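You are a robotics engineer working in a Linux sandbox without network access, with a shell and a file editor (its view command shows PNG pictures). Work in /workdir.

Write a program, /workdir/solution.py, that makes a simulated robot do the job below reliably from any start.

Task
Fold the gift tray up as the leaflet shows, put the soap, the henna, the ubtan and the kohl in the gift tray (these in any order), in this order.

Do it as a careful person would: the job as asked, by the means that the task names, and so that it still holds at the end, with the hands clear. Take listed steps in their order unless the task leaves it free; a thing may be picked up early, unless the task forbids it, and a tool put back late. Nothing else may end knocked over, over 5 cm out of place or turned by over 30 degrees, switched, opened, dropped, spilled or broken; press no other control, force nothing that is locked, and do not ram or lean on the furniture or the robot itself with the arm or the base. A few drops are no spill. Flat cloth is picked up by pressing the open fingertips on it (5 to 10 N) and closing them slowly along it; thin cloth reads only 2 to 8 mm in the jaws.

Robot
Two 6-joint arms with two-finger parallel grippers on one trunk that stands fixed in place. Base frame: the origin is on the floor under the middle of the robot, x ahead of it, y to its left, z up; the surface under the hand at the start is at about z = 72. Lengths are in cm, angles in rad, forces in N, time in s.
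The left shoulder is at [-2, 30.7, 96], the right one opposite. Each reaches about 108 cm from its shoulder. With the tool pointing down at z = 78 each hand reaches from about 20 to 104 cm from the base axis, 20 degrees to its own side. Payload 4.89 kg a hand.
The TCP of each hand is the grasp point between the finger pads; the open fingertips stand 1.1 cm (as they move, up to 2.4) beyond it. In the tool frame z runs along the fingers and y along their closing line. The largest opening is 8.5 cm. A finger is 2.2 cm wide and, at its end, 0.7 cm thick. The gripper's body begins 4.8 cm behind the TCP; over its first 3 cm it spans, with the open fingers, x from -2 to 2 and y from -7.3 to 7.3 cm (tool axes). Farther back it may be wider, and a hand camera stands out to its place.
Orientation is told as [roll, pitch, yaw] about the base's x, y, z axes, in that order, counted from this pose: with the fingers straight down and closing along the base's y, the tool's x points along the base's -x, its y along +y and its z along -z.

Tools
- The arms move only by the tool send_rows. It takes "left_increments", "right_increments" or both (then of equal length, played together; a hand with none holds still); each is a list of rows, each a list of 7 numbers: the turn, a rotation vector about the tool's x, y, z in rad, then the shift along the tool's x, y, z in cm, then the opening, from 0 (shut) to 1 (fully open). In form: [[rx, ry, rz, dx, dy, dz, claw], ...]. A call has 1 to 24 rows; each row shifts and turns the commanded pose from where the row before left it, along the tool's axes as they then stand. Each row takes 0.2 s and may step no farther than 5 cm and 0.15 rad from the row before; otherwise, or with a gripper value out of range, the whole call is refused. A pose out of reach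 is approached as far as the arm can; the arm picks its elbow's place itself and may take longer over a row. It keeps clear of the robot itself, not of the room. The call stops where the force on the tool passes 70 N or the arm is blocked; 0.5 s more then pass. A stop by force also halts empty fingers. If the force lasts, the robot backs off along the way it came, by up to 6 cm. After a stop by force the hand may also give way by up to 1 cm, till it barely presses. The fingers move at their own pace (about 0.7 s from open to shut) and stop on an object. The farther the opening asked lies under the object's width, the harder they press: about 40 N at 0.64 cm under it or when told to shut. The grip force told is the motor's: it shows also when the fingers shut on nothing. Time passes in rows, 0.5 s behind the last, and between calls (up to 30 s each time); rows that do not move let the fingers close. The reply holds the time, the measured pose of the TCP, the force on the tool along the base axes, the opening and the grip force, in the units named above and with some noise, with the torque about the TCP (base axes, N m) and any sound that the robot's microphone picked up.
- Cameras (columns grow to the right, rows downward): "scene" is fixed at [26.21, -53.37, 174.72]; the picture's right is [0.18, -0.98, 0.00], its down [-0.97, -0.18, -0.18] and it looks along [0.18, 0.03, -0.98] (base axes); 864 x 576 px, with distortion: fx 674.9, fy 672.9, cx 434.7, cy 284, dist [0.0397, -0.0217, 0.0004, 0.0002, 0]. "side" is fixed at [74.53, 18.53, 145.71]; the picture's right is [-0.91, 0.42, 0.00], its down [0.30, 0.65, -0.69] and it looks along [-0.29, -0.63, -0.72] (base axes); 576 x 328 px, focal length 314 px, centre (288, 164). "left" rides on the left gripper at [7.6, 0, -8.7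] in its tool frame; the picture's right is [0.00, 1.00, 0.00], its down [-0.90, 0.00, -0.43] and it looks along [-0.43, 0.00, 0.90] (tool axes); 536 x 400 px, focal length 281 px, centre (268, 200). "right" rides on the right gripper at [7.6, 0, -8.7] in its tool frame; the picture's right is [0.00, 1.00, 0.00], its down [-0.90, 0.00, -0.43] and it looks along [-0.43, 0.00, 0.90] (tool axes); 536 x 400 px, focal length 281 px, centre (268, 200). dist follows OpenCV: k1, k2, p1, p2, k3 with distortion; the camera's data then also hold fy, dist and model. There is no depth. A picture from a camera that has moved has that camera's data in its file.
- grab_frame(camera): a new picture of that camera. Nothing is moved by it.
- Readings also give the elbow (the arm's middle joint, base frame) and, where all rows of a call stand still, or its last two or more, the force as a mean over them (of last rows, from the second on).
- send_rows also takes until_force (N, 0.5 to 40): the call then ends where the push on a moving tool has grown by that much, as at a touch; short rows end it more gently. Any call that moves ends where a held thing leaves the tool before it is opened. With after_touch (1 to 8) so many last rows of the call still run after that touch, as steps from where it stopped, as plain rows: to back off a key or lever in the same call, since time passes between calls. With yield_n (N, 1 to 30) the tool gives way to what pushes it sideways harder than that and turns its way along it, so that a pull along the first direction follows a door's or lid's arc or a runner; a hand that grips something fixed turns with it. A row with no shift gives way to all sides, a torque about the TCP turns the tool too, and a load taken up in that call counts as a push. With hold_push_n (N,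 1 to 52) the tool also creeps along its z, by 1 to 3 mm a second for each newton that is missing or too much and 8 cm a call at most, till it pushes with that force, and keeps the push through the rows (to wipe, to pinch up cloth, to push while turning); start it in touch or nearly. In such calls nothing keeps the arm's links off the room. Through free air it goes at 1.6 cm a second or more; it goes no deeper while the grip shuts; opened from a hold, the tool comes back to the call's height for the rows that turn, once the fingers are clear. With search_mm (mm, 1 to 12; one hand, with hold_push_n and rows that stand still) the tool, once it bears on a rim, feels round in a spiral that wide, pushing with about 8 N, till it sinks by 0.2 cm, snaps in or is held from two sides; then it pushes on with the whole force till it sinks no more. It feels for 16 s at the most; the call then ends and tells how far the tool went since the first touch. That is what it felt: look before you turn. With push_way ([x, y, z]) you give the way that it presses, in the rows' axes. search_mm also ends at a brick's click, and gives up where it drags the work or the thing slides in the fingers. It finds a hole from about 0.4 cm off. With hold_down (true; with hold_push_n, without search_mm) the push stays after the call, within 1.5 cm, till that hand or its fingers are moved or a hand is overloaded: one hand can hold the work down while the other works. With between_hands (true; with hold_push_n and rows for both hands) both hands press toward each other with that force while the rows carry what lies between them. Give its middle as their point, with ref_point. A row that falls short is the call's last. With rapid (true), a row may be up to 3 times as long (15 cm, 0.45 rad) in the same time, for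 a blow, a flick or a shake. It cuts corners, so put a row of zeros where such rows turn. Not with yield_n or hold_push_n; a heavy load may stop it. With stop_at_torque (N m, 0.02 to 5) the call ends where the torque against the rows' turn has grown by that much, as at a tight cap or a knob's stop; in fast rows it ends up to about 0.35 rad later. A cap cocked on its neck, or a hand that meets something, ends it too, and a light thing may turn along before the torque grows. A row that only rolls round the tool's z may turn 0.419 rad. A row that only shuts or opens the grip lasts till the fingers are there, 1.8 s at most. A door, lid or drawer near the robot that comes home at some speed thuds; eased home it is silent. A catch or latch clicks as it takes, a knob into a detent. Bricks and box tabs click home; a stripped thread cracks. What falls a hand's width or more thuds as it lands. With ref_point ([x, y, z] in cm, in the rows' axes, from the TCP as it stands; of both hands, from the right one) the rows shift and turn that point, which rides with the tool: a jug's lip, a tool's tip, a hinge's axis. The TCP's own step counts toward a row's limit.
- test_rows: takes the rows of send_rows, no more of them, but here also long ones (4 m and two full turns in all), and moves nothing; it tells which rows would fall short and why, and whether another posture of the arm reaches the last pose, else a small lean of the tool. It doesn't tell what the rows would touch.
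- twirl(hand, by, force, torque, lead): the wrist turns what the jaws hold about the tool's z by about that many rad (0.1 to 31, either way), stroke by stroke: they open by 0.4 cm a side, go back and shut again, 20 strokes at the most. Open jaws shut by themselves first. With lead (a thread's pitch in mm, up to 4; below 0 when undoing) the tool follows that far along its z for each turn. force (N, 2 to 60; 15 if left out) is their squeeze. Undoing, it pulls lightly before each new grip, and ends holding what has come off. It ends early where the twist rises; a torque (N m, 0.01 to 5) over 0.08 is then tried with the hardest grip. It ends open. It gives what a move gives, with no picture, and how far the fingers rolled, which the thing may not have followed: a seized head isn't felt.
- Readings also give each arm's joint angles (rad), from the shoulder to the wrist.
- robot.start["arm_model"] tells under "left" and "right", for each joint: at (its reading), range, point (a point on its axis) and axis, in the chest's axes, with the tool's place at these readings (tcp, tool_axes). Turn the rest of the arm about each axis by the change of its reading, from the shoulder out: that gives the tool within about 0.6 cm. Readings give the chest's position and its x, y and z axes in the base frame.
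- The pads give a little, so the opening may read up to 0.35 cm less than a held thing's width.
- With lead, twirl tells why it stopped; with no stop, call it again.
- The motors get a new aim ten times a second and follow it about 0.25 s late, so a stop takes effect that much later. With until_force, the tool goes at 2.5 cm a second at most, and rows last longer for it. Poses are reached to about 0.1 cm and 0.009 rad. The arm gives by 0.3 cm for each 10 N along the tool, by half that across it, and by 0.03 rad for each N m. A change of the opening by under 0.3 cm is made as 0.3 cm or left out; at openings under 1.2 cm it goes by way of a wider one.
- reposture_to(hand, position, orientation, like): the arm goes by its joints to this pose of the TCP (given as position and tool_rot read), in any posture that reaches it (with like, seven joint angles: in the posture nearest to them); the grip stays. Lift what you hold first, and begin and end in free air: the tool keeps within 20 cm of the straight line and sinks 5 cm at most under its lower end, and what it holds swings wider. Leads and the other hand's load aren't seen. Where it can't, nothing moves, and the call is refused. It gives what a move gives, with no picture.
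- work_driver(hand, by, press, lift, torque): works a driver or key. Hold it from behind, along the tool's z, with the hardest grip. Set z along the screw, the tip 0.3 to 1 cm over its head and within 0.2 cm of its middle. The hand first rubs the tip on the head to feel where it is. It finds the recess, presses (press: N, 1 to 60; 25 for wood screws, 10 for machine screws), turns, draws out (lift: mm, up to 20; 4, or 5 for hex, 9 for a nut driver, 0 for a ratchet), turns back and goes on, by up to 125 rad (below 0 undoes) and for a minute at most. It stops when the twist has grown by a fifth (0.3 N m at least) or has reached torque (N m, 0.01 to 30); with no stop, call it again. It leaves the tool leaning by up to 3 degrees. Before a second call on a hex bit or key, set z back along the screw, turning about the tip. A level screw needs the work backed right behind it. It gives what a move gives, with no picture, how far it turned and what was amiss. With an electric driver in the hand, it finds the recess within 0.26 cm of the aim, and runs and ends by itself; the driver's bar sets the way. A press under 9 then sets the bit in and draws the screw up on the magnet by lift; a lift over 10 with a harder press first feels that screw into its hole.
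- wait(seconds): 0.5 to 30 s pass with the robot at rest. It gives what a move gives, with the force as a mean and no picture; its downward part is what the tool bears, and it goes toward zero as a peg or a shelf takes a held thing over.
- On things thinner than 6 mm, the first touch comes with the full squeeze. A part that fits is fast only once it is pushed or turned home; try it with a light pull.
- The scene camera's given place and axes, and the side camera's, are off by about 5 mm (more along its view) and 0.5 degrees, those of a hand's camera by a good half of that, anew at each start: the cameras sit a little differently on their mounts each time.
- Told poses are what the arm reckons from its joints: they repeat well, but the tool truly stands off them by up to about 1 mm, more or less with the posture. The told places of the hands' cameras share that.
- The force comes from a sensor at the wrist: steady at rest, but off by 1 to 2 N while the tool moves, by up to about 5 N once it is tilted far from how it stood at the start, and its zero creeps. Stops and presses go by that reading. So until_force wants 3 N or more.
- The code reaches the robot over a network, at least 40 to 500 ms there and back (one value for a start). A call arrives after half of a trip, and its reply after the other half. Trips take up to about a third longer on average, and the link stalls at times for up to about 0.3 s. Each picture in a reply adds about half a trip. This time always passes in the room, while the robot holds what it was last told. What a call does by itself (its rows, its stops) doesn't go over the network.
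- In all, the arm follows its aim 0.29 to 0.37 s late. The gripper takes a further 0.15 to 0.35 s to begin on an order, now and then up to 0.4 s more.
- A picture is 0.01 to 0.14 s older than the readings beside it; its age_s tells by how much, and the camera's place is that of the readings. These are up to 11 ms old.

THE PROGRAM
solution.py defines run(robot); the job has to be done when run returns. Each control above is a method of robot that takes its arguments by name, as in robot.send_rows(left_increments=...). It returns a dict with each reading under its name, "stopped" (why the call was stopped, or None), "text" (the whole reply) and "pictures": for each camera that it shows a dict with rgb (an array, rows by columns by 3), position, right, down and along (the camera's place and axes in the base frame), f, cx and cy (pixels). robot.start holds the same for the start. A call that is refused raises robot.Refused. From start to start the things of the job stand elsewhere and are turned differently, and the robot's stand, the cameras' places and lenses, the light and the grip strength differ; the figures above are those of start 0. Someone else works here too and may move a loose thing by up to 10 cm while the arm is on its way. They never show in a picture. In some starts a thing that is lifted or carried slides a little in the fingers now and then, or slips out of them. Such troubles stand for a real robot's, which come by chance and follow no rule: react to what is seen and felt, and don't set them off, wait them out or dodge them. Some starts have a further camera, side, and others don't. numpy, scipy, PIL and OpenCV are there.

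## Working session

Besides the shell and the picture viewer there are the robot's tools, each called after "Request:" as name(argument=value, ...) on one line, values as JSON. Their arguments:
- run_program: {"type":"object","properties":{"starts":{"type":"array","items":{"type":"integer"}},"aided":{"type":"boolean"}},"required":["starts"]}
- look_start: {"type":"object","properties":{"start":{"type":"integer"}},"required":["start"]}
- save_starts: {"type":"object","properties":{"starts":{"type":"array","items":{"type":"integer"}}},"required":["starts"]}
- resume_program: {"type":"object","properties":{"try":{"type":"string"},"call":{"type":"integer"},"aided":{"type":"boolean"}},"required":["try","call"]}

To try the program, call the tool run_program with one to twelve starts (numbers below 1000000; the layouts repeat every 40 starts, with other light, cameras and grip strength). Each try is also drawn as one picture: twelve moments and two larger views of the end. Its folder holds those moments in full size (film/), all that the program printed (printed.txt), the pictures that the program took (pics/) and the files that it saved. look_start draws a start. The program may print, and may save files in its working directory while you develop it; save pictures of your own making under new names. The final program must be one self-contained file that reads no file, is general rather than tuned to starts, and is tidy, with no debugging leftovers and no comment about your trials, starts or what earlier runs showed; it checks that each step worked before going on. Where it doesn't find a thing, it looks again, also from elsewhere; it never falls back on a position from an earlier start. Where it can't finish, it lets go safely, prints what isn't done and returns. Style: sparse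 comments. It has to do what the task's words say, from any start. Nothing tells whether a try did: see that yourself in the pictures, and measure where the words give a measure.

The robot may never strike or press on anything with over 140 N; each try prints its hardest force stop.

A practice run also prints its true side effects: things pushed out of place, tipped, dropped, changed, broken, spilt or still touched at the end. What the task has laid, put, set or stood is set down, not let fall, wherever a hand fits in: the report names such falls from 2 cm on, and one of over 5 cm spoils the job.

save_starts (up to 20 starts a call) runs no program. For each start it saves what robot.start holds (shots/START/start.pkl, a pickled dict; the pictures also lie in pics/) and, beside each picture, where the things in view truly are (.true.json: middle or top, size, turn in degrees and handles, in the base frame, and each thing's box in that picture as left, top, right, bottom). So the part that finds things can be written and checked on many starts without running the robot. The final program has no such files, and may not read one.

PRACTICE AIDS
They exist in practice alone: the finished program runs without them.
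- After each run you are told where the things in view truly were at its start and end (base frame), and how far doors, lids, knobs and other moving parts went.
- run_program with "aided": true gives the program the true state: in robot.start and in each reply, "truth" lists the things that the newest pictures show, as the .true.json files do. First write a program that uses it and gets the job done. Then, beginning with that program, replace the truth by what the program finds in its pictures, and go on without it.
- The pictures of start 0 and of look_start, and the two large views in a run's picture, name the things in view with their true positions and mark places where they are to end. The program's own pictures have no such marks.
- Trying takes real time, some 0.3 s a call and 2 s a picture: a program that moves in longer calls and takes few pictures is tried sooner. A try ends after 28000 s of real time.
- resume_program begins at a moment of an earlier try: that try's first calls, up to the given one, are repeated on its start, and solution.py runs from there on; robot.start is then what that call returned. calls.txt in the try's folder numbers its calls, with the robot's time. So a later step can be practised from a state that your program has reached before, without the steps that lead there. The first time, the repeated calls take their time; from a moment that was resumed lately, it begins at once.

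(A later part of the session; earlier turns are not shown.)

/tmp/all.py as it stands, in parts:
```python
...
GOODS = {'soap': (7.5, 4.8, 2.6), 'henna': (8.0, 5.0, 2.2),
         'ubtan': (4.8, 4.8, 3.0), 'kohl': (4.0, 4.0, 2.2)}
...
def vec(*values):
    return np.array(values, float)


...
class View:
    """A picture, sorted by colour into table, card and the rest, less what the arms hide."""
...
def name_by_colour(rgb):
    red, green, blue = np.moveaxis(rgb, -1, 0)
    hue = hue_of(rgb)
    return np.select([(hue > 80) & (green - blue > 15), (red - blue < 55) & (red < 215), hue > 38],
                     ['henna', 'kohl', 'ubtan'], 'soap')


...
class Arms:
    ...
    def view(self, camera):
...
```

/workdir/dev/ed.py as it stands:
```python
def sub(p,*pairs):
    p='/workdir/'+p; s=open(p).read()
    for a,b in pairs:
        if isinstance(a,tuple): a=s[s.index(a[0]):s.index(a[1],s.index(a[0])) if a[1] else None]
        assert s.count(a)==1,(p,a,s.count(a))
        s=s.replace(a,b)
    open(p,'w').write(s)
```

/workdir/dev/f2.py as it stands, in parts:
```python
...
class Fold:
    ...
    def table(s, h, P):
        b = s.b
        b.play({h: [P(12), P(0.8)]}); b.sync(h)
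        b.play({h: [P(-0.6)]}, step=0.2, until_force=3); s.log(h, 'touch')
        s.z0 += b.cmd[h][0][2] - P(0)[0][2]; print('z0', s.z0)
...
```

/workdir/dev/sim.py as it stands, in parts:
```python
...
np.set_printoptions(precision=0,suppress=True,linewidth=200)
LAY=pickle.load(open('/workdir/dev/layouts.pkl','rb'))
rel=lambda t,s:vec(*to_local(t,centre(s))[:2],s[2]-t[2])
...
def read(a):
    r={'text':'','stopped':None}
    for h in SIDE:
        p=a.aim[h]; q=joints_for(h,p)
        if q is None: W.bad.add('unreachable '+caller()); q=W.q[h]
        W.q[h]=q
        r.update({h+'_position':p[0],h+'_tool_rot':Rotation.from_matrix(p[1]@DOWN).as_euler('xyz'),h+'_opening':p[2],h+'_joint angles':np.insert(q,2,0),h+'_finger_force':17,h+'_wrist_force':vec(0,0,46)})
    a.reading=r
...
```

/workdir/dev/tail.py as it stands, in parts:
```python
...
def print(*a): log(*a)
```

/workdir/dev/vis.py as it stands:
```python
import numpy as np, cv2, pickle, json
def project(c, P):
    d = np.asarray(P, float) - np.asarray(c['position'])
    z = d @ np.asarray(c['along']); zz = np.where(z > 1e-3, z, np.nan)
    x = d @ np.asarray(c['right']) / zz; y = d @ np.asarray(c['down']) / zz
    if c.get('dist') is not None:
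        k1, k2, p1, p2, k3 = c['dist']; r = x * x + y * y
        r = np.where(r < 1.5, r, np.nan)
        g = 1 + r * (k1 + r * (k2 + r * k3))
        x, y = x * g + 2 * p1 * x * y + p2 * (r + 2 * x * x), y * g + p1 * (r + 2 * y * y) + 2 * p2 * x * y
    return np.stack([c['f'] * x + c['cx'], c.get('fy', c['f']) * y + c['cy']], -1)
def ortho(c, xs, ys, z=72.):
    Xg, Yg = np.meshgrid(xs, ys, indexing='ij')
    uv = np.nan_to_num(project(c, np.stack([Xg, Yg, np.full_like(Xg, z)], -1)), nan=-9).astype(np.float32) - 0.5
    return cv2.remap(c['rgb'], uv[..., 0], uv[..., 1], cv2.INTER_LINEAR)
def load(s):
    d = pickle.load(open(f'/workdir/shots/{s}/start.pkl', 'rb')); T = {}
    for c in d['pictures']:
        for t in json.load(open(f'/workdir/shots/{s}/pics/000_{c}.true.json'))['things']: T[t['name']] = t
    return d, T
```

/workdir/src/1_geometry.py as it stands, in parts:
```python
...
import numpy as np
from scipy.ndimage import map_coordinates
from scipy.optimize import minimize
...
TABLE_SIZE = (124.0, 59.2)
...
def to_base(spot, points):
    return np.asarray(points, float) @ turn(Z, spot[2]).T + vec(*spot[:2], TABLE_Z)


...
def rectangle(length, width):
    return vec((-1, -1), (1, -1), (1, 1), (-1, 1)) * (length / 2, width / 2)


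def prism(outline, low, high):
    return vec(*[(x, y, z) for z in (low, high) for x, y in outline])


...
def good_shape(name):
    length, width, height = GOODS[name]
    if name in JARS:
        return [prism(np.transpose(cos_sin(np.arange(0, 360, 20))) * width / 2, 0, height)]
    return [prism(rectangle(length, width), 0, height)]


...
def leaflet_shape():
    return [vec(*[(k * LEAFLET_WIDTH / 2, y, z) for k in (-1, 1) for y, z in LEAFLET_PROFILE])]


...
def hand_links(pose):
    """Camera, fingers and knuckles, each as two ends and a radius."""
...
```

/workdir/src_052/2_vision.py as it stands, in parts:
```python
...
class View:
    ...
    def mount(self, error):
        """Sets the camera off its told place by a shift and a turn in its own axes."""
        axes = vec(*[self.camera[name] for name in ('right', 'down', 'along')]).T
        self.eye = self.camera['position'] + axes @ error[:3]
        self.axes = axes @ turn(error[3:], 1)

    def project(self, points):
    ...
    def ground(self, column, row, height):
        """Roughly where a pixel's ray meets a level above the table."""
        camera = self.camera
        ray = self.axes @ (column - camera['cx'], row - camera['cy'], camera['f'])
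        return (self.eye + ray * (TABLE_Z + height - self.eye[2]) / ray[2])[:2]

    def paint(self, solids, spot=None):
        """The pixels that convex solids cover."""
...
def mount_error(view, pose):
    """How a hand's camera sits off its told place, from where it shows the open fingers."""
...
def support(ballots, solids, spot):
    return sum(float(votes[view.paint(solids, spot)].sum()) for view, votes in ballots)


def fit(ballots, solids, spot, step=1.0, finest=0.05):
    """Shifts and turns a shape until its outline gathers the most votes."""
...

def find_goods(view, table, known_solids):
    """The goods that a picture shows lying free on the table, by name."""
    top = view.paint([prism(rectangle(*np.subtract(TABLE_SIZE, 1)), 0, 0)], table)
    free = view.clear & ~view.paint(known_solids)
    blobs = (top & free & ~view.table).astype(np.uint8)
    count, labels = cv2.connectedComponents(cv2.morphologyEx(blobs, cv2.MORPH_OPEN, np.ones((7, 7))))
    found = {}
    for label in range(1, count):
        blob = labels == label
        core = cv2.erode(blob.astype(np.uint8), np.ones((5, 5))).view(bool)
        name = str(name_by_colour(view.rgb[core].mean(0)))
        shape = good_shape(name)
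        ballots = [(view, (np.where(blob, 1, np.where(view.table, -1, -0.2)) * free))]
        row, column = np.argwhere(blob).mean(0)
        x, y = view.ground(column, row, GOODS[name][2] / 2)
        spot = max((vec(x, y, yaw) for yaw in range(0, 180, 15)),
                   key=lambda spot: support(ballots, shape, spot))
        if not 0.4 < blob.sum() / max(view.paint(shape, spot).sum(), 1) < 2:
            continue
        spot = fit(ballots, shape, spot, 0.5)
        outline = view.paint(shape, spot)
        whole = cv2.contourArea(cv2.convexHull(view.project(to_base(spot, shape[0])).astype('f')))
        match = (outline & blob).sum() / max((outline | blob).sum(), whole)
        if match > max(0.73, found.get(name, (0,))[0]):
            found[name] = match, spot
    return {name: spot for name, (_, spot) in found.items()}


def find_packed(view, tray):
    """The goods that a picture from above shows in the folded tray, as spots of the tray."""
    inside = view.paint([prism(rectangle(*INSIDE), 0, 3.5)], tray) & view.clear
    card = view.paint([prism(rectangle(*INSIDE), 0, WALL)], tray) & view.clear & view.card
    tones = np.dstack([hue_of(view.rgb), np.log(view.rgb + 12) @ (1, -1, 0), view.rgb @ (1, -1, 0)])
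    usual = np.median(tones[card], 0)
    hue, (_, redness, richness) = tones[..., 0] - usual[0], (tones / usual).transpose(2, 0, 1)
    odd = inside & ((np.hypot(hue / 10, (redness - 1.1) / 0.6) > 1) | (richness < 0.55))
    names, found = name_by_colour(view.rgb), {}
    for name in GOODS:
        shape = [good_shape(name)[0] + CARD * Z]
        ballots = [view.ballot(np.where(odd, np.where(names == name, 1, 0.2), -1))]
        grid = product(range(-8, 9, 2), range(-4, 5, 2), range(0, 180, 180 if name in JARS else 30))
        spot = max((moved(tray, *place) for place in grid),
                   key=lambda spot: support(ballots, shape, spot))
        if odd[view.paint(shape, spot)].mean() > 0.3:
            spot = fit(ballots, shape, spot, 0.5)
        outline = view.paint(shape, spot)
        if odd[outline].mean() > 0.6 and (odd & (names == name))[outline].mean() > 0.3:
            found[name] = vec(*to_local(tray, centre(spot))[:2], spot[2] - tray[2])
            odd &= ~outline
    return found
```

View /tmp/m.png

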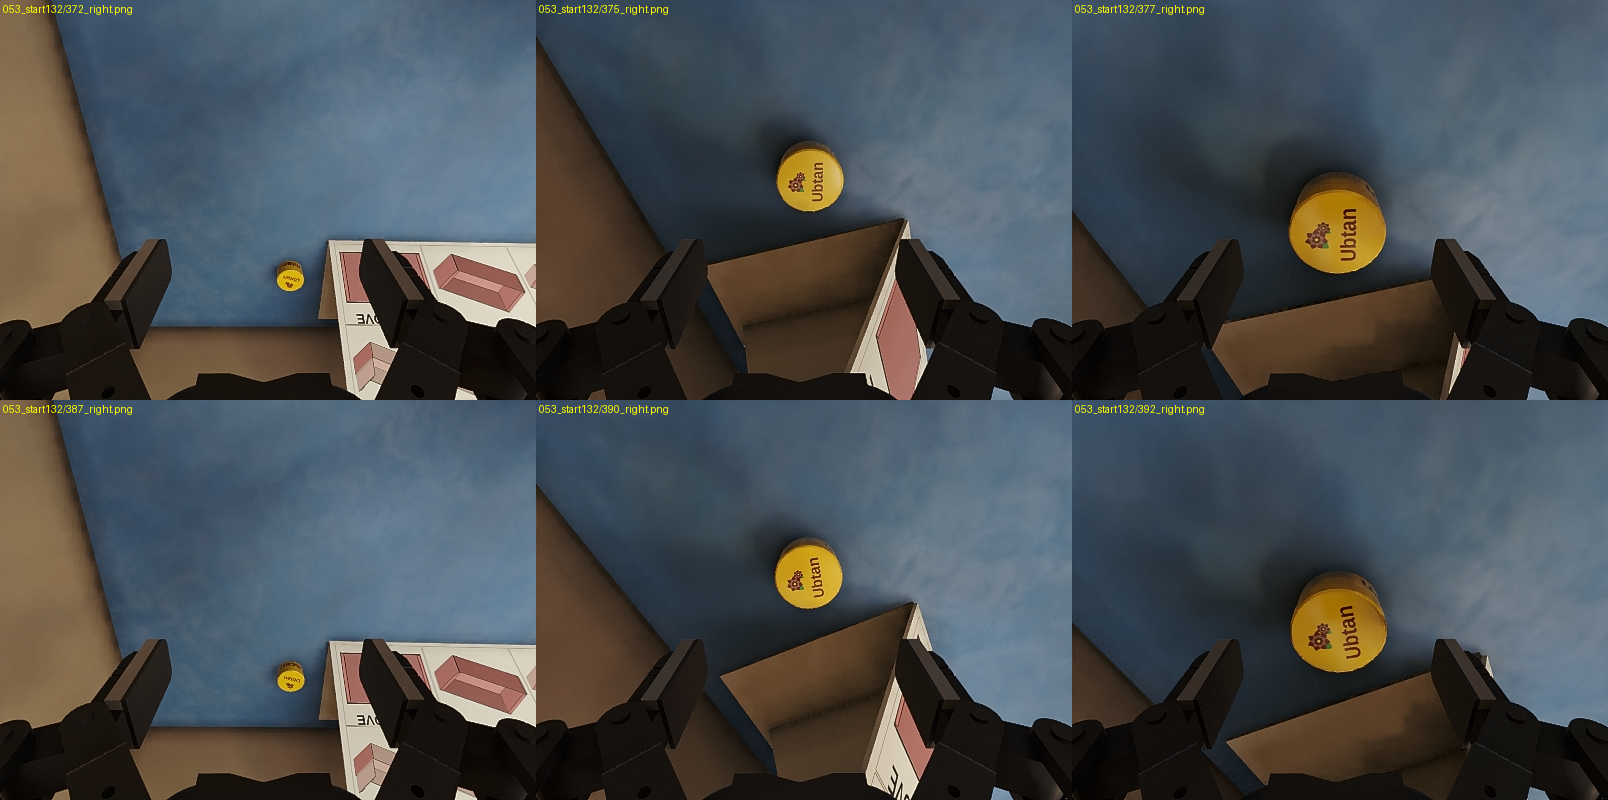

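```bash
cd /workdir && cat dev/v1.py | head -20; cat > dev/g1.py <<'EOF'
import sys,json,glob
src=''.join(open(f).read() for f in sorted(glob.glob('/workdir/src/*.py'))); exec(src)
np.set_printoptions(precision=2,suppress=True,linewidth=200)
def pic(f):
    p=json.load(open(f[:-4]+'.json')); p['rgb']=cv2.imread(f)[...,::-1]; return p
if __name__=='__main__':
    ims=[]
    for f in sys.argv[1:]:
        v=View(pic(f),[(vec(0,0,0),vec(0,0,1),1)])
        ims.append(np.hstack([v.rgb[...,::-1],np.dstack([v.table*255,0*v.card,v.card*255])]).astype(np.uint8))
        for x,y in ((215,170),(230,150),(200,200),(150,200),(330,270),(265,180),(100,50),(400,100)):
            s=np.s_[y-3:y+3,x-3:x+3]; print((x,y),v.rgb[s].mean((0,1)).round(),vec(v.warm[s].mean(),v.green[s].mean(),v.light[s].mean()))
    cv2.imwrite('/tmp/f.png',np.vstack(ims))
EOF
python dev/g1.py runs/053_start132/pics/377_right.png; ls runs/053_start132/pics/377*
```

```text
import sys,time; sys.path.insert(0,'/workdir/dev')
from vis import load
exec(open('/workdir/src/1_geometry.py').read()); exec(open('/workdir/src/2_vision.py').read())
np.set_printoptions(precision=1,suppress=True,linewidth=200)
def links_of(d):
    L=[]
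    for h in SIDE:
        pose=(vec(*d[h+'_position']),Rotation.from_euler('xyz',d[h+'_tool_rot']).as_matrix()@DOWN,d[h+'_opening'])
        q=np.delete(d[h+'_joint angles'],2); q2=joints_for(h,pose); p,R,l=arm_at(h,q)
        assert q2 is None or abs(q-q2).max()<0.03,(q,q2)
        assert abs(p-pose[0]).max()<.5 and abs(R-pose[1]).max()<.02
        L+=l+hand_links(pose)
    return L
def draw(v,items):
    im=np.ascontiguousarray(v.camera['rgb'][...,::-1]).copy()
    for m,c in [(~v.clear,(255,0,255))]+[(v.paint(s,p),(0,255,0)) for s,p in items]:
        cv2.drawContours(im,cv2.findContours(m.astype(np.uint8),cv2.RETR_LIST,1)[0],-1,c,1)
    return im
if __name__=='__main__':
  W=[]
(215, 170) [34. 37. 39.] [ 0.23 -0.   -0.77]
(230, 150) [40. 46. 52.] [ 0.13 -0.01 -0.55]
(200, 200) [28. 31. 30.] [ 0.28  0.02 -0.96]
(150, 200) [36. 44. 50.] [ 0.07  0.   -0.57]
(330, 270) [43. 49. 54.] [ 0.15 -0.01 -0.51]
(265, 180) [78. 51. 21.] [ 1.33  0.13 -1.22]
(100, 50) [50. 66. 80.] [-0.07  0.   -0.18]
(400, 100) [ 81.  99. 113.] [0.04 0.01 0.13]
runs/053_start132/pics/377_right.json
runs/053_start132/pics/377_right.png
```

View /tmp/f.png

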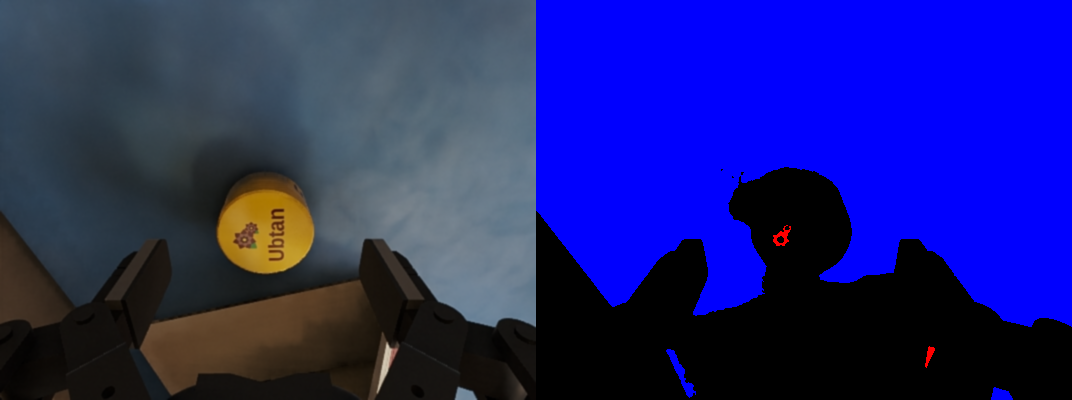

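```bash
cd /workdir && cat > dev/g2.py <<'EOF'
import sys; sys.path.insert(0,'/workdir/dev')
from g1 import *
import pickle
# close views: hand pictures whose camera is at the 4 cm pick height
out=[]
for f in sorted(glob.glob('runs/04[4-7]*/pics/*.json')+glob.glob('runs/05[23]*/pics/*.json')):
    if 'true' in f or not('left' in f or 'right' in f): continue
    p=json.load(open(f)); z=p['position'][2]-72
    if 13.5<z<15: out.append(f[:-5]+'.png')
print(len(out)); pickle.dump(out,open('/tmp/close.pkl','wb'))
seen={}; ims=[]
for f in out:
    im=cv2.imread(f); n=str(name_by_colour(im[200:250,245:290,::-1].mean((0,1)))); run=f.split('/')[1]
    if (run,n) in seen: continue
    seen[run,n]=f
for n in GOODS:
    fs=[f for (r,m),f in seen.items() if m==n]
    fs.sort(key=lambda f:np.percentile(cv2.imread(f)[110:160,170:370,0],10))
    print(n,len(fs))
    for part in ([fs[:8],fs[8:16]] if n=='kohl' else [fs[:8]]):
        ims.append(np.hstack([cv2.imread(f)[110:310,168:368] for f in part]))
cv2.imwrite('/tmp/f.png',np.vstack(ims))
EOF
python dev/g2.py; ls runs/053_start132/pics | grep -c true
```

```text
311
soap 51
henna 44
ubtan 48
kohl 43
0
```

View /tmp/f.png

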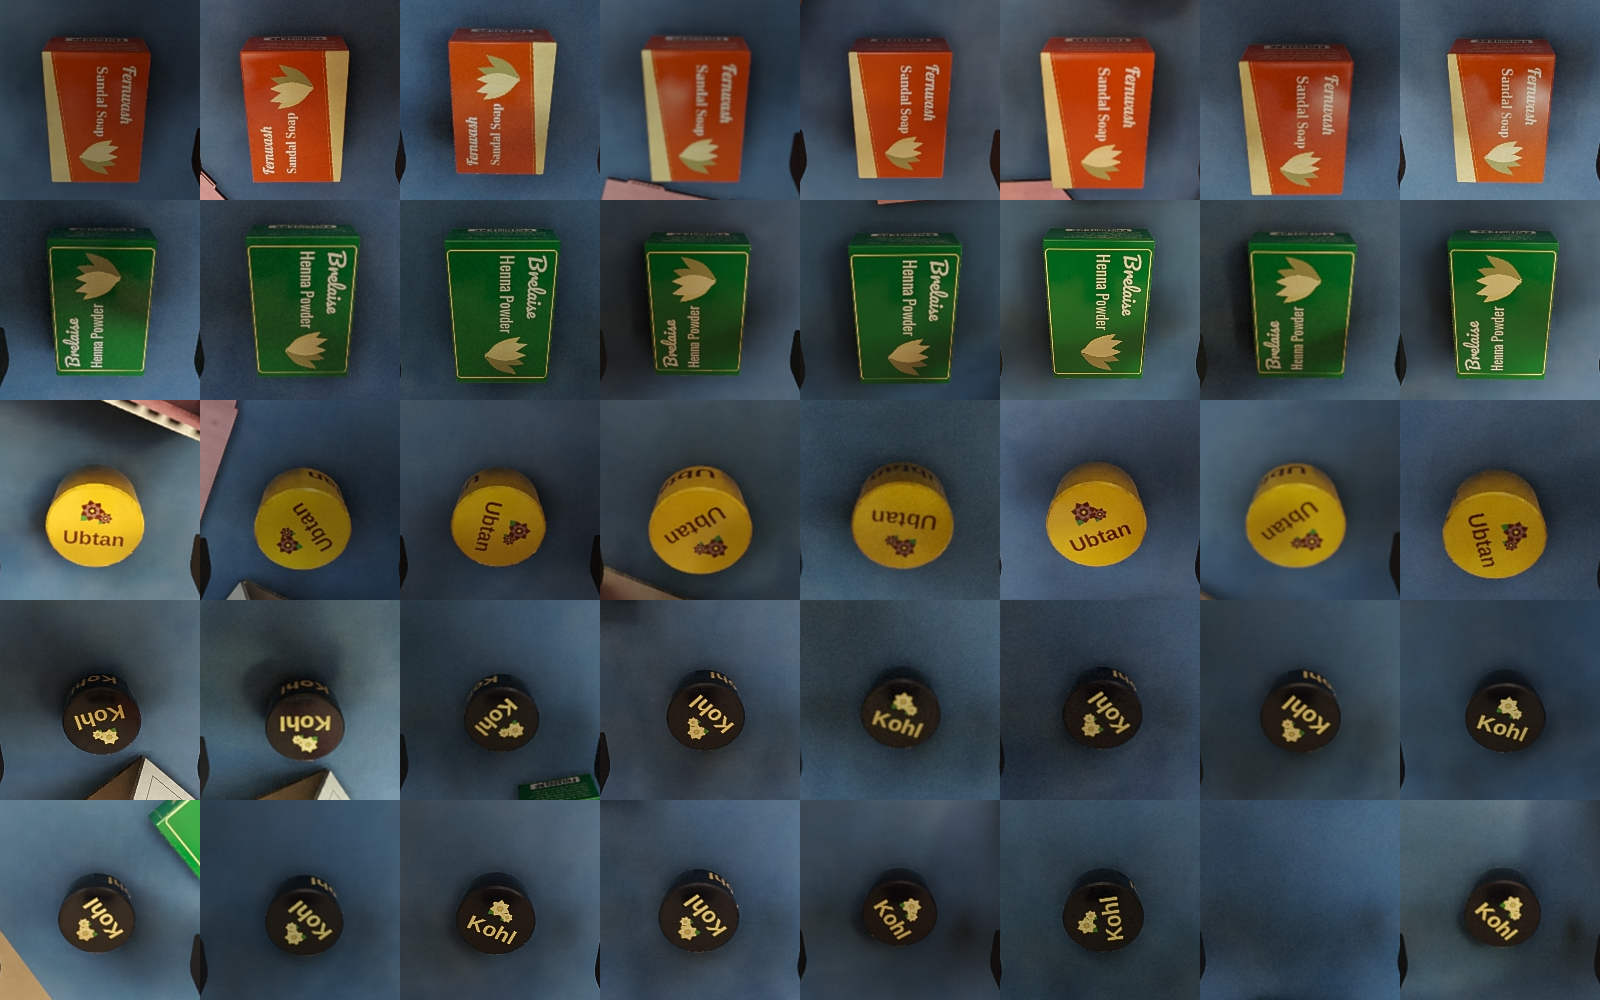

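```bash
cd /workdir && cat > /tmp/e.py <<'EOF'
import sys; sys.path.insert(0,'/workdir/dev')
from ed import sub
sub('src/2_vision.py',(("def find_goods(","def find_packed("),'''def blobs_of(view, area):
    """Patches that differ from the table: whole, without their shadows, and colour by colour."""
    area = area & ~view.table
    solid = area & ((view.warm > 0.38) | (view.green > 0.15) | (view.light < -1.2))
    names = name_by_colour(view.rgb)
    for mask in (area, solid, *(solid & (names == name) for name in GOODS)):
        mask = binary_fill_holes(mask) & area
        count, labels = cv2.connectedComponents(
            cv2.morphologyEx(mask.astype(np.uint8), cv2.MORPH_OPEN, np.ones((7, 7))))
        yield from (labels == label for label in range(1, count))


def find_goods(view, table, known_solids):
    """The goods that a picture shows lying free on the table, by name."""
    top = view.paint([prism(rectangle(*np.subtract(TABLE_SIZE, 1)), 0, 0)], table)
    free = view.clear & ~view.paint(known_solids)
    found = {}
    for blob in blobs_of(view, top & free):
        core = cv2.erode(blob.astype(np.uint8), np.ones((5, 5))).view(bool)
        name = str(name_by_colour(view.rgb[core].mean(0)))
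        shape = good_shape(name)
        row, column = np.argwhere(blob).mean(0)
        spots = [vec(*view.ground(column, row, GOODS[name][2] / 2), yaw) for yaw in range(0, 180, 15)]
        if not 0.5 < blob.sum() / max(view.paint(shape, spots[0]).sum(), 1) < 1.7:
            continue
        ballots = [(view, (np.where(blob, 1, np.where(view.table, -1, -0.2)) * free))]
        spot = fit(ballots, shape, max(spots, key=lambda spot: support(ballots, shape, spot)), 0.5)
        outline = view.paint(shape, spot)
        whole = cv2.contourArea(cv2.convexHull(view.project(to_base(spot, shape[0])).astype('f')))
        match = (outline & blob).sum() / max((outline | blob).sum(), whole)
        ring = cv2.dilate(outline.view(np.uint8), np.ones((13, 13))).view(bool) & ~outline
        if match > max(0.73, found.get(name, (0,))[0]) and view.table[ring].mean() > 0.25:
            found[name] = match, spot
    return {name: spot for name, (_, spot) in found.items()}


'''))
sub('src/1_geometry.py',("import map_coordinates","import binary_fill_holes, map_coordinates"))
EOF
python /tmp/e.py && cat > dev/g3.py <<'EOF'
import sys; sys.path.insert(0,'/workdir/dev')
from g1 import *
import pickle,time,random,multiprocessing as mp
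cv2.setNumThreads(1)
OLD={}; exec(''.join(open(f).read() for f in sorted(glob.glob('/workdir/src_052/*.py'))),OLD)
LAY=pickle.load(open('/workdir/dev/layouts.pkl','rb'))
CAM=vec((0,1,0),(-0.9,0,-0.43),(-0.43,0,0.9)); CAM/=np.linalg.norm(CAM,axis=1,keepdims=True)
def view_of(f,opening=8.5):
    p=pic(f); ax=vec(p['right'],p['down'],p['along']).T@CAM
    pose=(vec(*p['position'])-ax@(7.6,0,-8.7),ax,opening)
    v=View(p,hand_links(pose)); v.mount(mount_error(v,pose)); return v
def one(f):
    L=LAY[int(f.split('start')[1].split('/')[0])%40]
    v=view_of(f); known=[to_base(L[2],leaflet_shape()[0])]
    t=time.time(); new=find_goods(v,L[0],known); t=time.time()-t
    old=OLD['find_goods'](v,L[0],known); out=[]
    for n in GOODS:
        d=np.hypot(*(new[n]-old[n])[:2]) if n in new and n in old else None
        if n in new or n in old:
            im=None
            if d is None or d>0.3:
                im=np.ascontiguousarray(v.camera['rgb'][...,::-1]).copy()
                for r,c in ((old,(0,0,255)),(new,(0,255,0))):
                    if n in r: m=v.paint(good_shape(n),r[n]); cv2.drawContours(im,cv2.findContours(m.astype(np.uint8),cv2.RETR_LIST,1)[0],-1,c,1)
                y,x=np.argwhere(m).mean(0).astype(int); im=cv2.copyMakeBorder(im,80,80,80,80,0)[y:y+160,x:x+160].copy()
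                cv2.putText(im,f"{n[0]} {f.split('/')[1][1:3]}.{f.split('start')[1].split('/')[0]} {f.split('/')[-1][:5]}",(2,12),0,0.4,(0,255,255))
            out.append((n,n in old,n in new,d,im))
    return t,out
if __name__=='__main__':
    fs=[]
    for f in sorted(glob.glob('runs/04[67]*/pics/*.json')+glob.glob('runs/05[23]*/pics/*.json')):
        if not('left' in f or 'right' in f): continue
        if 'start132' in f and int(f.split('/')[-1].split('_')[0])>420: continue
        z=json.load(open(f))['position'][2]-72
        if 13.5<z<15 or 20.8<z<21.7 or 41<z<43: fs.append(f[:-5]+'.png')
    print(len(fs))
    with mp.Pool() as p: R=p.map(one,fs)
    print('time',np.mean([r[0] for r in R]))
    A=[x for r in R for x in r[1]]
    print('both',sum(a[1] and a[2] for a in A),'old only',sum(not a[2] for a in A),'new only',sum(not a[1] for a in A),'d',np.percentile([a[3] for a in A if a[3] is not None],(50,90,99)))
    ims=[a[4] for a in sorted(A,key=lambda a:(a[1],a[2],a[0])) if a[4] is not None][:70]
    ims+=[0*ims[0]]*(-len(ims)%10)
    cv2.imwrite('/tmp/f.png',np.vstack([np.hstack(ims[i:i+10]) for i in range(0,len(ims),10)]))
EOF
nproc; timeout 570 python dev/g3.py
```

```text
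2
727
time 0.24513920104487233
both 1099 old only 0 new only 33 d [0.01 0.1  0.18]
```

View /tmp/f.png

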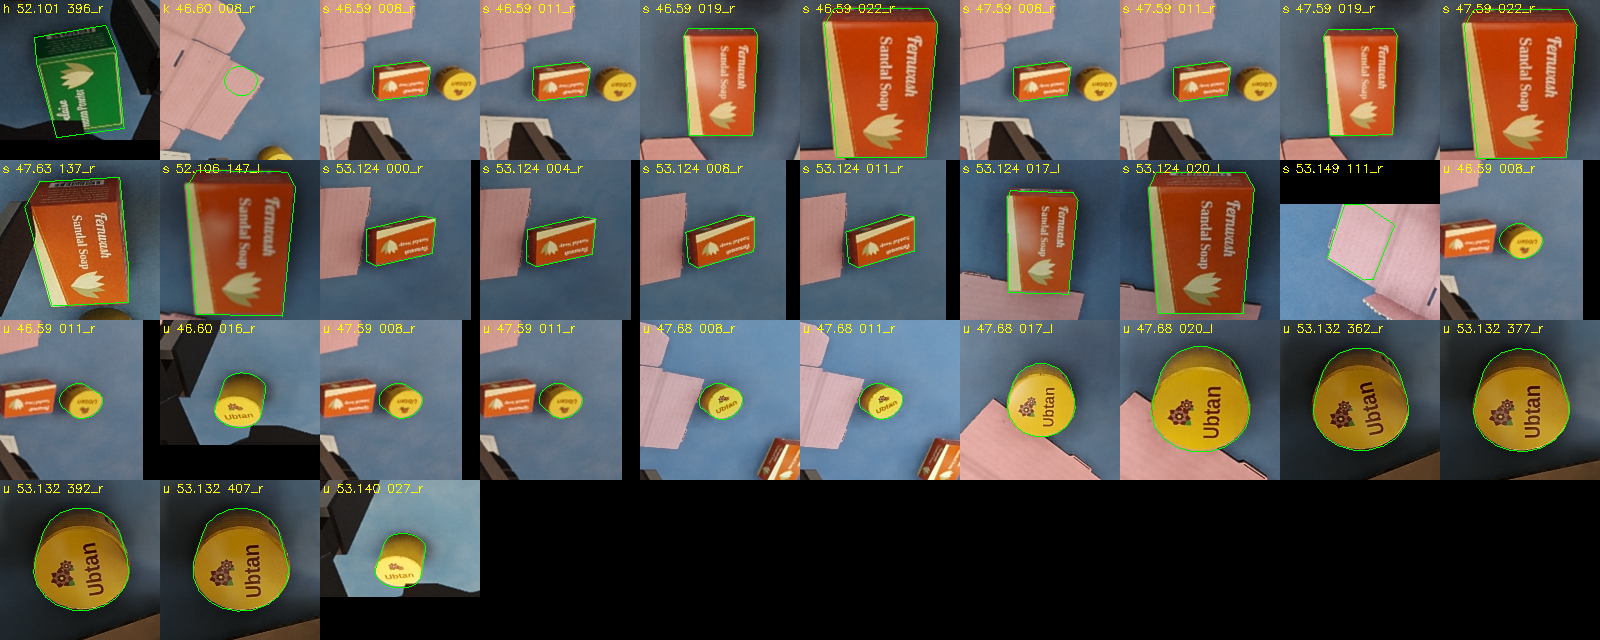

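```bash
cd /workdir && cat > /tmp/e.py <<'EOF'
import sys; sys.path.insert(0,'/workdir/dev')
from ed import sub
sub('src/2_vision.py',("""    names = name_by_colour(view.rgb)
    for mask""","""    solid &= ~view.card | (view.light < -0.25)
    names = name_by_colour(view.rgb)
    for mask"""))
EOF
python /tmp/e.py; m(){ awk -v a=$2 -v b=$3 '$1>=a && $1<=b' runs/053_start$1/moves.txt | sed 's/  */ /g; s/\[ /[/g; s/ \]/]/g' | cut -c1-150; echo; }; m 122 238 247; m 132 246 255; m 145 249 257; grep "end \|SOUND" runs/053_start134/log.txt; grep -E "close_end|lock_tabs" runs/053_start134/moves.txt | sed 's/  */ /g; s/\[ /[/g; s/ \]/]/g' | cut -c1-120
```

```text
238 roll_end 1512 l tip [-12.02 0.02 10.64] F [-0.8 -1.7 1.5] w 0.0 23.1 oF [1. -1. 45.] 
239 roll_end 1513 l tip [-7.89 0.05 7.05] F [0.7 -0.7 3.3] w 0.0 23.1 oF [0. -1. 45.] 
240 roll_end 1514 l tip [-9.07 0.04 5.48] F [-0.3 -0.8 1.7] w 5.89 0.4 oF [0. -1. 46.] 
241 roll_end 1514 l tip [-9.07 0.04 5.48] F [0. -0.6 1.8] w 5.89 0.6 oF [0. -1. 46.] 
242 close_end 1493 l tip [-9.65 0.02 1.98] F [-0.1 -0.8 -0.2] w 2.59 3.0 oF [0. -1. 46.] 
243 close_end 1493 l tip [-10.42 0.07 2.67] F [-3.1 -1.6 3.8] w 0.95 5.9 oF [1. -1. 2.] stopped in row 14 (right hand): the force on the tool passed
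244 bear_down 941 r tip [4.22 0.07 0.42] F [4.1 -8.5 44.9] w 0.0 22.8 oF [-3. -0. 2.] 
245 bear_down 946 r tip [4.23 0.06 0.43] F [1.9 -1.9 45.5] w 0.0 23.2 oF [-3. -0. 2.] 
246 bear_down 946 r tip [4.23 0.06 0.43] F [1.7 0.1 47.2] w 0.0 22.7 oF [-3. -0. 2.] 
247 close_end 1493 l tip [-10.37 -0.1 2.68] F [1.8 -3.6 -1.4] w 0.95 17.2 oF [1. -0. 47.] 

246 roll_end 1512 l tip [-11.85 0.06 10.79] F [-1.3 0.3 1.7] w 0.0 22.8 oF [1. -1. 47.] 
247 roll_end 1513 l tip [-7.67 0.05 7.19] F [0.3 1. 3.2] w 0.0 22.6 oF [1. -1. 47.] 
248 roll_end 1514 l tip [-8.87 0.04 5.62] F [-1.1 0.2 1.6] w 5.8 0.4 oF [1. -1. 47.] 
249 roll_end 1514 l tip [-8.87 0.04 5.62] F [-1.1 0.2 1.5] w 5.8 0.5 oF [1. -1. 47.] 
250 close_end 1493 l tip [-9.51 0.01 2.09] F [-1.7 0.4 -3.] w 2.52 4.8 oF [1. -1. 47.] 
251 close_end 1493 l tip [-9.85 0.13 2.63] F [-2.4 -0.4 3.8] w 1.96 22.6 oF [2. -2. 5.] stopped in row 9 (right hand): the force on the tool passed 
252 bear_down 941 r tip [4.35 0.04 0.43] F [3.3 -8.5 46.7] w 0.0 23.0 oF [-1. 4. 3.] 
253 bear_down 946 r tip [4.36 0.03 0.43] F [0.7 -1.1 44.6] w 0.0 23.1 oF [-1. 3. 3.] 
254 bear_down 946 r tip [4.35 0.04 0.44] F [0.7 -1.2 46.9] w 0.0 23.1 oF [-2. 3. 4.] 
255 close_end 1493 l tip [-10.27 0.01 2.79] F [0.8 5.6 -1.] w 0.95 10.7 oF [1. -2. 47.] 

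249 roll_end 1512 l tip [-11.91 0. 10.76] F [-1.5 -0.4 1.3] w 0.0 17.1 oF [-1. -0. 45.] 
250 roll_end 1513 l tip [-7.77 0.08 7.17] F [0.5 -1.5 2.8] w 0.0 17.3 oF [-1. -0. 45.] 
251 roll_end 1514 l tip [-9.04 0.05 5.81] F [-0.8 -0.3 5.4] w 5.88 1.9 oF [-0. 0. 45.] 
252 roll_end 1514 l tip [-9.04 0.05 5.8] F [-0.5 -0. 5.3] w 5.88 1.6 oF [-1. 0. 45.] 
253 close_end 1493 l tip [-9.51 -0.01 2.07] F [3.4 -0.5 -0.1] w 2.64 1.6 oF [-1. 0. 45.] 
254 close_end 1493 l tip [-10.13 0.04 2.89] F [-1.4 -0.9 3.] w 1.24 15.1 oF [0. -1. 5.] stopped in row 14 (right hand): the force on the tool passed
255 bear_down 941 r tip [4.3 0.06 0.45] F [0.2 -9.5 46.3] w 0.0 16.7 oF [-2. 3. 2.] 
256 bear_down 946 r tip [4.3 0.07 0.45] F [1.7 -2.1 44.4] w 0.0 17.4 oF [-2. 2. 2.] 
257 bear_down 946 r tip [4.3 0.07 0.45] F [-1. 1.5 45.9] w 0.0 16.9 oF [-2. 2. 2.] 

[139 423s] SOUND heard: click, click
[149 441s] end right True (90, 90, 90) bw=88 fw=88 lbe=83 lfe=84 rfe=90 riw=93 row=90 rwt=86
[184 552s] SOUND heard: click, click
[195 572s] end left True (90, 90, 90) bw=89 fw=89 lbe=90 liw=86 low=90 lwt=93 rfe=90 riw=93 row=90 rwt=86
135 close_end 1493 r tip [8.85 -0.01 3.44] F [2.3 2.4 0.9] w 3.96 2.0 oF [0. 0. 46.] stopped in row 14 (right hand): the
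136 close_end 1493 r tip [10.42 0.03 3.] F [-1.9 -0.3 0.2] w 0.92 1.6 oF [-0. -0. 47.] stopped in row 24 (right hand): t
137 close_end 1493 r tip [10.42 0.03 3.] F [-1.7 2.8 0.3] w 0.92 23.0 oF [0. -1. 46.] 
138 lock_tabs 1539 r tip [10.42 0.04 2.92] F [-7.5 -4.7 30.5] w 0.96 23.1 oF [2. 0. 45.] 
139 lock_tabs 1539 r tip [10.42 0.11 2.57] F [-7.6 -4.1 32.5] w 0.96 22.9 oF [2. 0. 45.] 
140 lock_tabs 1544 r tip [10.42 0.1 2.56] F [-1. -1.6 0.7] w 0.96 23.2 oF [1. -1. 46.] 
141 lock_tabs 1545 r tip [10.49 -0. 9.96] F [-0.2 0.7 0.5] w 3.63 0.1 oF [0. -0. 46.] 
142 lock_tabs 1546 r tip [10.09 -0.05 7.26] F [0.1 1.2 1.] w 0.0 18.3 oF [1. -0. 46.] 
143 lock_tabs 1548 r tip [10.09 -0.03 6.65] F [-1.5 -2.8 15.3] w 0.0 18.2 oF [1. -0. 46.] 
144 lock_tabs 1548 r tip [10.08 -0.02 6.64] F [-2.5 -4. 19.8] w 0.0 18.2 oF [1. -0. 46.] 
145 lock_tabs 1548 r tip [10.08 -0.02 6.6] F [-4.8 -7. 24.4] w 0.0 18.0 oF [2. 0. 45.] 
146 lock_tabs 1551 r tip [10.09 -0.04 9.92] F [0.1 0.6 0.3] w 0.0 19.0 oF [1. -0. 47.] 
147 close_end 1498 r tip [10.43 0. 10.98] F [-0.7 1. -0.2] w 3.6 0.0 oF [1. -1. 46.] 
182 close_end 1493 l tip [-9.51 -0.02 2.26] F [3.1 -0.3 0.1] w 2.81 1.5 oF [-1. -0. 46.] stopped in row 24 (left hand): 
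183 close_end 1493 l tip [-10.43 0.05 2.57] F [6.1 -0.9 -11.] w 0.96 16.5 oF [-1. -0. 46.] 
184 lock_tabs 1539 l tip [-10.4 0.06 2.44] F [-3.1 0.8 22.6] w 0.96 17.4 oF [-0. 0. 45.] 
185 lock_tabs 1544 l tip [-10.41 0.06 2.44] F [0.8 -3. 0.1] w 0.96 16.9 oF [-1. -0. 46.] 
186 lock_tabs 1545 l tip [-10.5 0.02 9.98] F [-0.4 -0.8 0.3] w 3.7 0.2 oF [-1. -1. 46.] 
187 lock_tabs 1546 l tip [-10.14 -0.01 7.32] F [0.3 -1. 0.7] w 0.0 18.7 oF [-1. -1. 46.] 
188 lock_tabs 1548 l tip [-10.02 -0. 6.61] F [-1.1 0.3 15.8] w 0.0 18.1 oF [-0. -1. 45.] 
189 lock_tabs 1548 l tip [-9.99 0.01 6.53] F [-0.8 -0.9 19.] w 0.0 19.0 oF [-0. -1. 45.] 
190 lock_tabs 1548 l tip [-9.98 0.02 6.48] F [-2. -0.9 23.5] w 0.0 19.7 oF [0. -0. 45.] 
191 lock_tabs 1548 l tip [-9.97 0.01 6.44] F [-2.9 -0.8 26.3] w 0.0 19.0 oF [0. -1. 45.] 
192 lock_tabs 1551 l tip [-10.17 -0.01 9.96] F [0.3 -1.5 0.1] w 0.0 19.2 oF [-1. -1. 46.] 
193 close_end 1498 l tip [-10.53 0.01 10.97] F [-0.1 -0.8 0.1] w 3.6 0.1 oF [-1. -1. 46.] 
```

```bash
cd /workdir && ls runs/053_start130/pics | grep png | head -14 | tr '\n' ' '; grep -v "measure" runs/053_start125/log.txt | awk -F'[[ ]' '$2>100 && $2<145' | cut -c1-200; ls runs/053_start125/pics | grep png | sort -n | awk -F_ '$1>120 && $1<170' | tr '\n' ' '; awk '$1>=112 && $1<=128' runs/053_start125/moves.txt | sed 's/  */ /g; s/\[ /[/g; s/ \]/]/g' | cut -c1-150
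```

```text
000_left.png 000_right.png 000_scene.png 000_side.png 001_scene.png 002_side.png 003_left.png 004_right.png 008_right.png 009_scene.png 010_side.png 011_scene.png 012_right.png 013_scene.png [103 256s] station ('end', 'left') ([-7.4, -14.0, 19.9], [-16.0, -14.0, 20.0]) ease 0.92 goods shku
[112 280s] picked soap left 4.81 18.0
[118 294s] set True [ -24.6   39.7 -109.9] 0
[126 313s] STOPPED in track ['track1102'] the tray is not where it was
[132 318s] station ('end', 'left') stay ease 0.80 goods hkus
[135 327s] camera left [[-0.03, 0.03, 0.13, -0.07, 0.04, -0.03], [-0.03, 0.02, 0.14, 0.1, 0.02, 0.1], [-0.01, -0.0, 0.13, -0.03, 0.04, 0.08]]
121_right.png 127_right.png 128_scene.png 129_side.png 133_left.png 135_left.png 141_left.png 149_right.png 155_right.png 159_right.png 160_scene.png 161_side.png 164_left.png 112 pick 1255 l tip [-21.06 14.15 9.31] F [0. -0.4 -1.2] w 4.81 18.0 oF [0. 1. 0.] 
113 travel 995 l tip [-24.67 39.72 9.49] F [0.4 -0.5 -0.4] w 4.81 17.8 oF [-0. 1. 0.] 
115 set_down 1267 l tip [-24.56 39.61 1.61] F [0. -0.1 0.4] w 4.81 17.7 oF [-0. 0. 0.] 
116 set_down 1268 l tip [-24.52 39.59 0.27] F [0.2 -0.3 1.3] w 4.81 18.0 oF [-0. 0. 0.] 
117 set_opening 955 l tip [-24.6 39.54 0.39] F [0. -0.1 0.9] w 5.43 0.1 oF [-0. 1. 0.] 
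118 set_down 1274 l tip [-24.58 39.63 9.04] F [0. -0.4 0.2] w 5.43 0.0 oF [-0. 0. -0.] 
119 travel 995 l tip [-75.01 32.19 32.13] F [0.3 -0. 0.5] w 5.43 0.1 oF [0. 0. -0.] 
120 travel 995 r tip [-0.09 -0.04 15.88] F [0.5 -0. 0.2] w 8.53 0.0 oF [0. -0. 0.] 
122 slide_tray 1210 r tip [-0.05 -0.15 0.99] F [0.4 0.3 0.4] w 8.48 0.0 oF [0. 0. 0.] 
123 slide_tray 1211 r tip [0.01 -0.1 0.22] F [-1.5 -1.6 11.6] w 8.56 0.8 oF [0. -0. 0.] 
124 slide_tray 1212 r tip [-7.92 2.8 0.17] F [3.4 -1.5 9.3] w 8.64 1.8 oF [0. -0. 0.] 
125 lift 935 r tip [-8.11 2.9 15.86] F [-0.1 0.4 -0.6] w 8.53 0.0 oF [0. -0. 0.] 
127 back_off 1148 l tip [-66.82 29.46 32.13] F [0.1 -0.2 0.3] w 5.43 0.1 oF [0. 0. -0.] 
128 back_off 1148 r tip [0.05 -0.01 15.86] F [-0.2 0.7 -0.3] w 8.53 0.0 oF [0. -0. 0.] 
```

```bash
cd /workdir && python dev/g1.py runs/053_start125/pics/127_right.png runs/053_start130/pics/012_right.png | head -8
```

```text
(215, 170) [204. 131. 121.] [ 0.77 -0.19 -0.38]
(230, 150) [239. 181. 174.] [ 0.59 -0.13 -0.04]
(200, 200) [131. 157. 177.] [ 0.01  0.   -0.02]
(150, 200) [131. 152. 174.] [ 0.02 -0.02 -0.04]
(330, 270) [225. 196. 183.] [ 0.48 -0.05  0.  ]
(265, 180) [207. 168. 161.] [ 0.52 -0.1  -0.12]
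(100, 50) [133. 162. 183.] [-0.01  0.01  0.01]
(400, 100) [251. 201. 193.] [ 0.53 -0.11  0.06]
```

View /tmp/f.png

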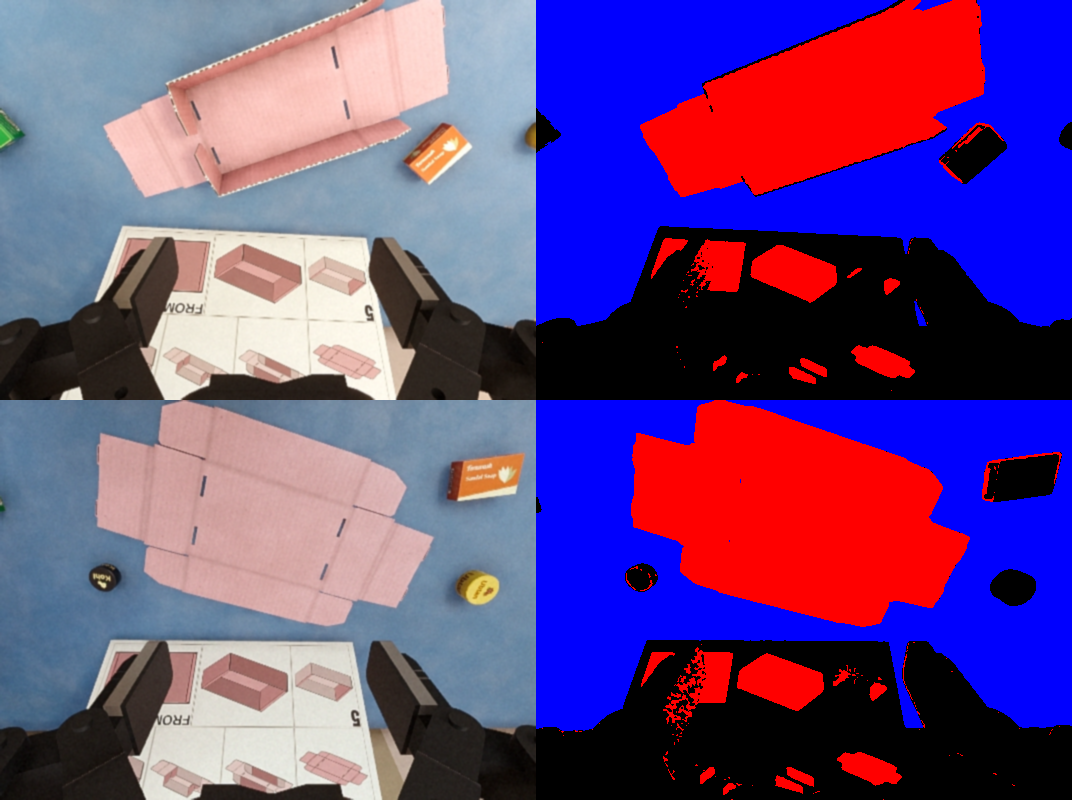

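```bash
cd /workdir && python dev/g1.py runs/053_start125/pics/149_right.png runs/053_start125/pics/155_right.png | tail -8
```

```text
(215, 170) [254. 227. 222.] [ 0.38 -0.06  0.05]
(230, 150) [254. 232. 224.] [ 0.37 -0.05  0.06]
(200, 200) [254. 218. 212.] [ 0.43 -0.08  0.01]
(150, 200) [233. 154. 146.] [ 0.7  -0.19 -0.34]
(330, 270) [161. 189. 212.] [0.   0.   0.01]
(265, 180) [254. 226. 217.] [ 0.41 -0.06  0.03]
(100, 50) [162. 192. 214.] [-0.    0.01  0.02]
(400, 100) [254. 218. 209.] [ 0.44 -0.07 -0.  ]
```

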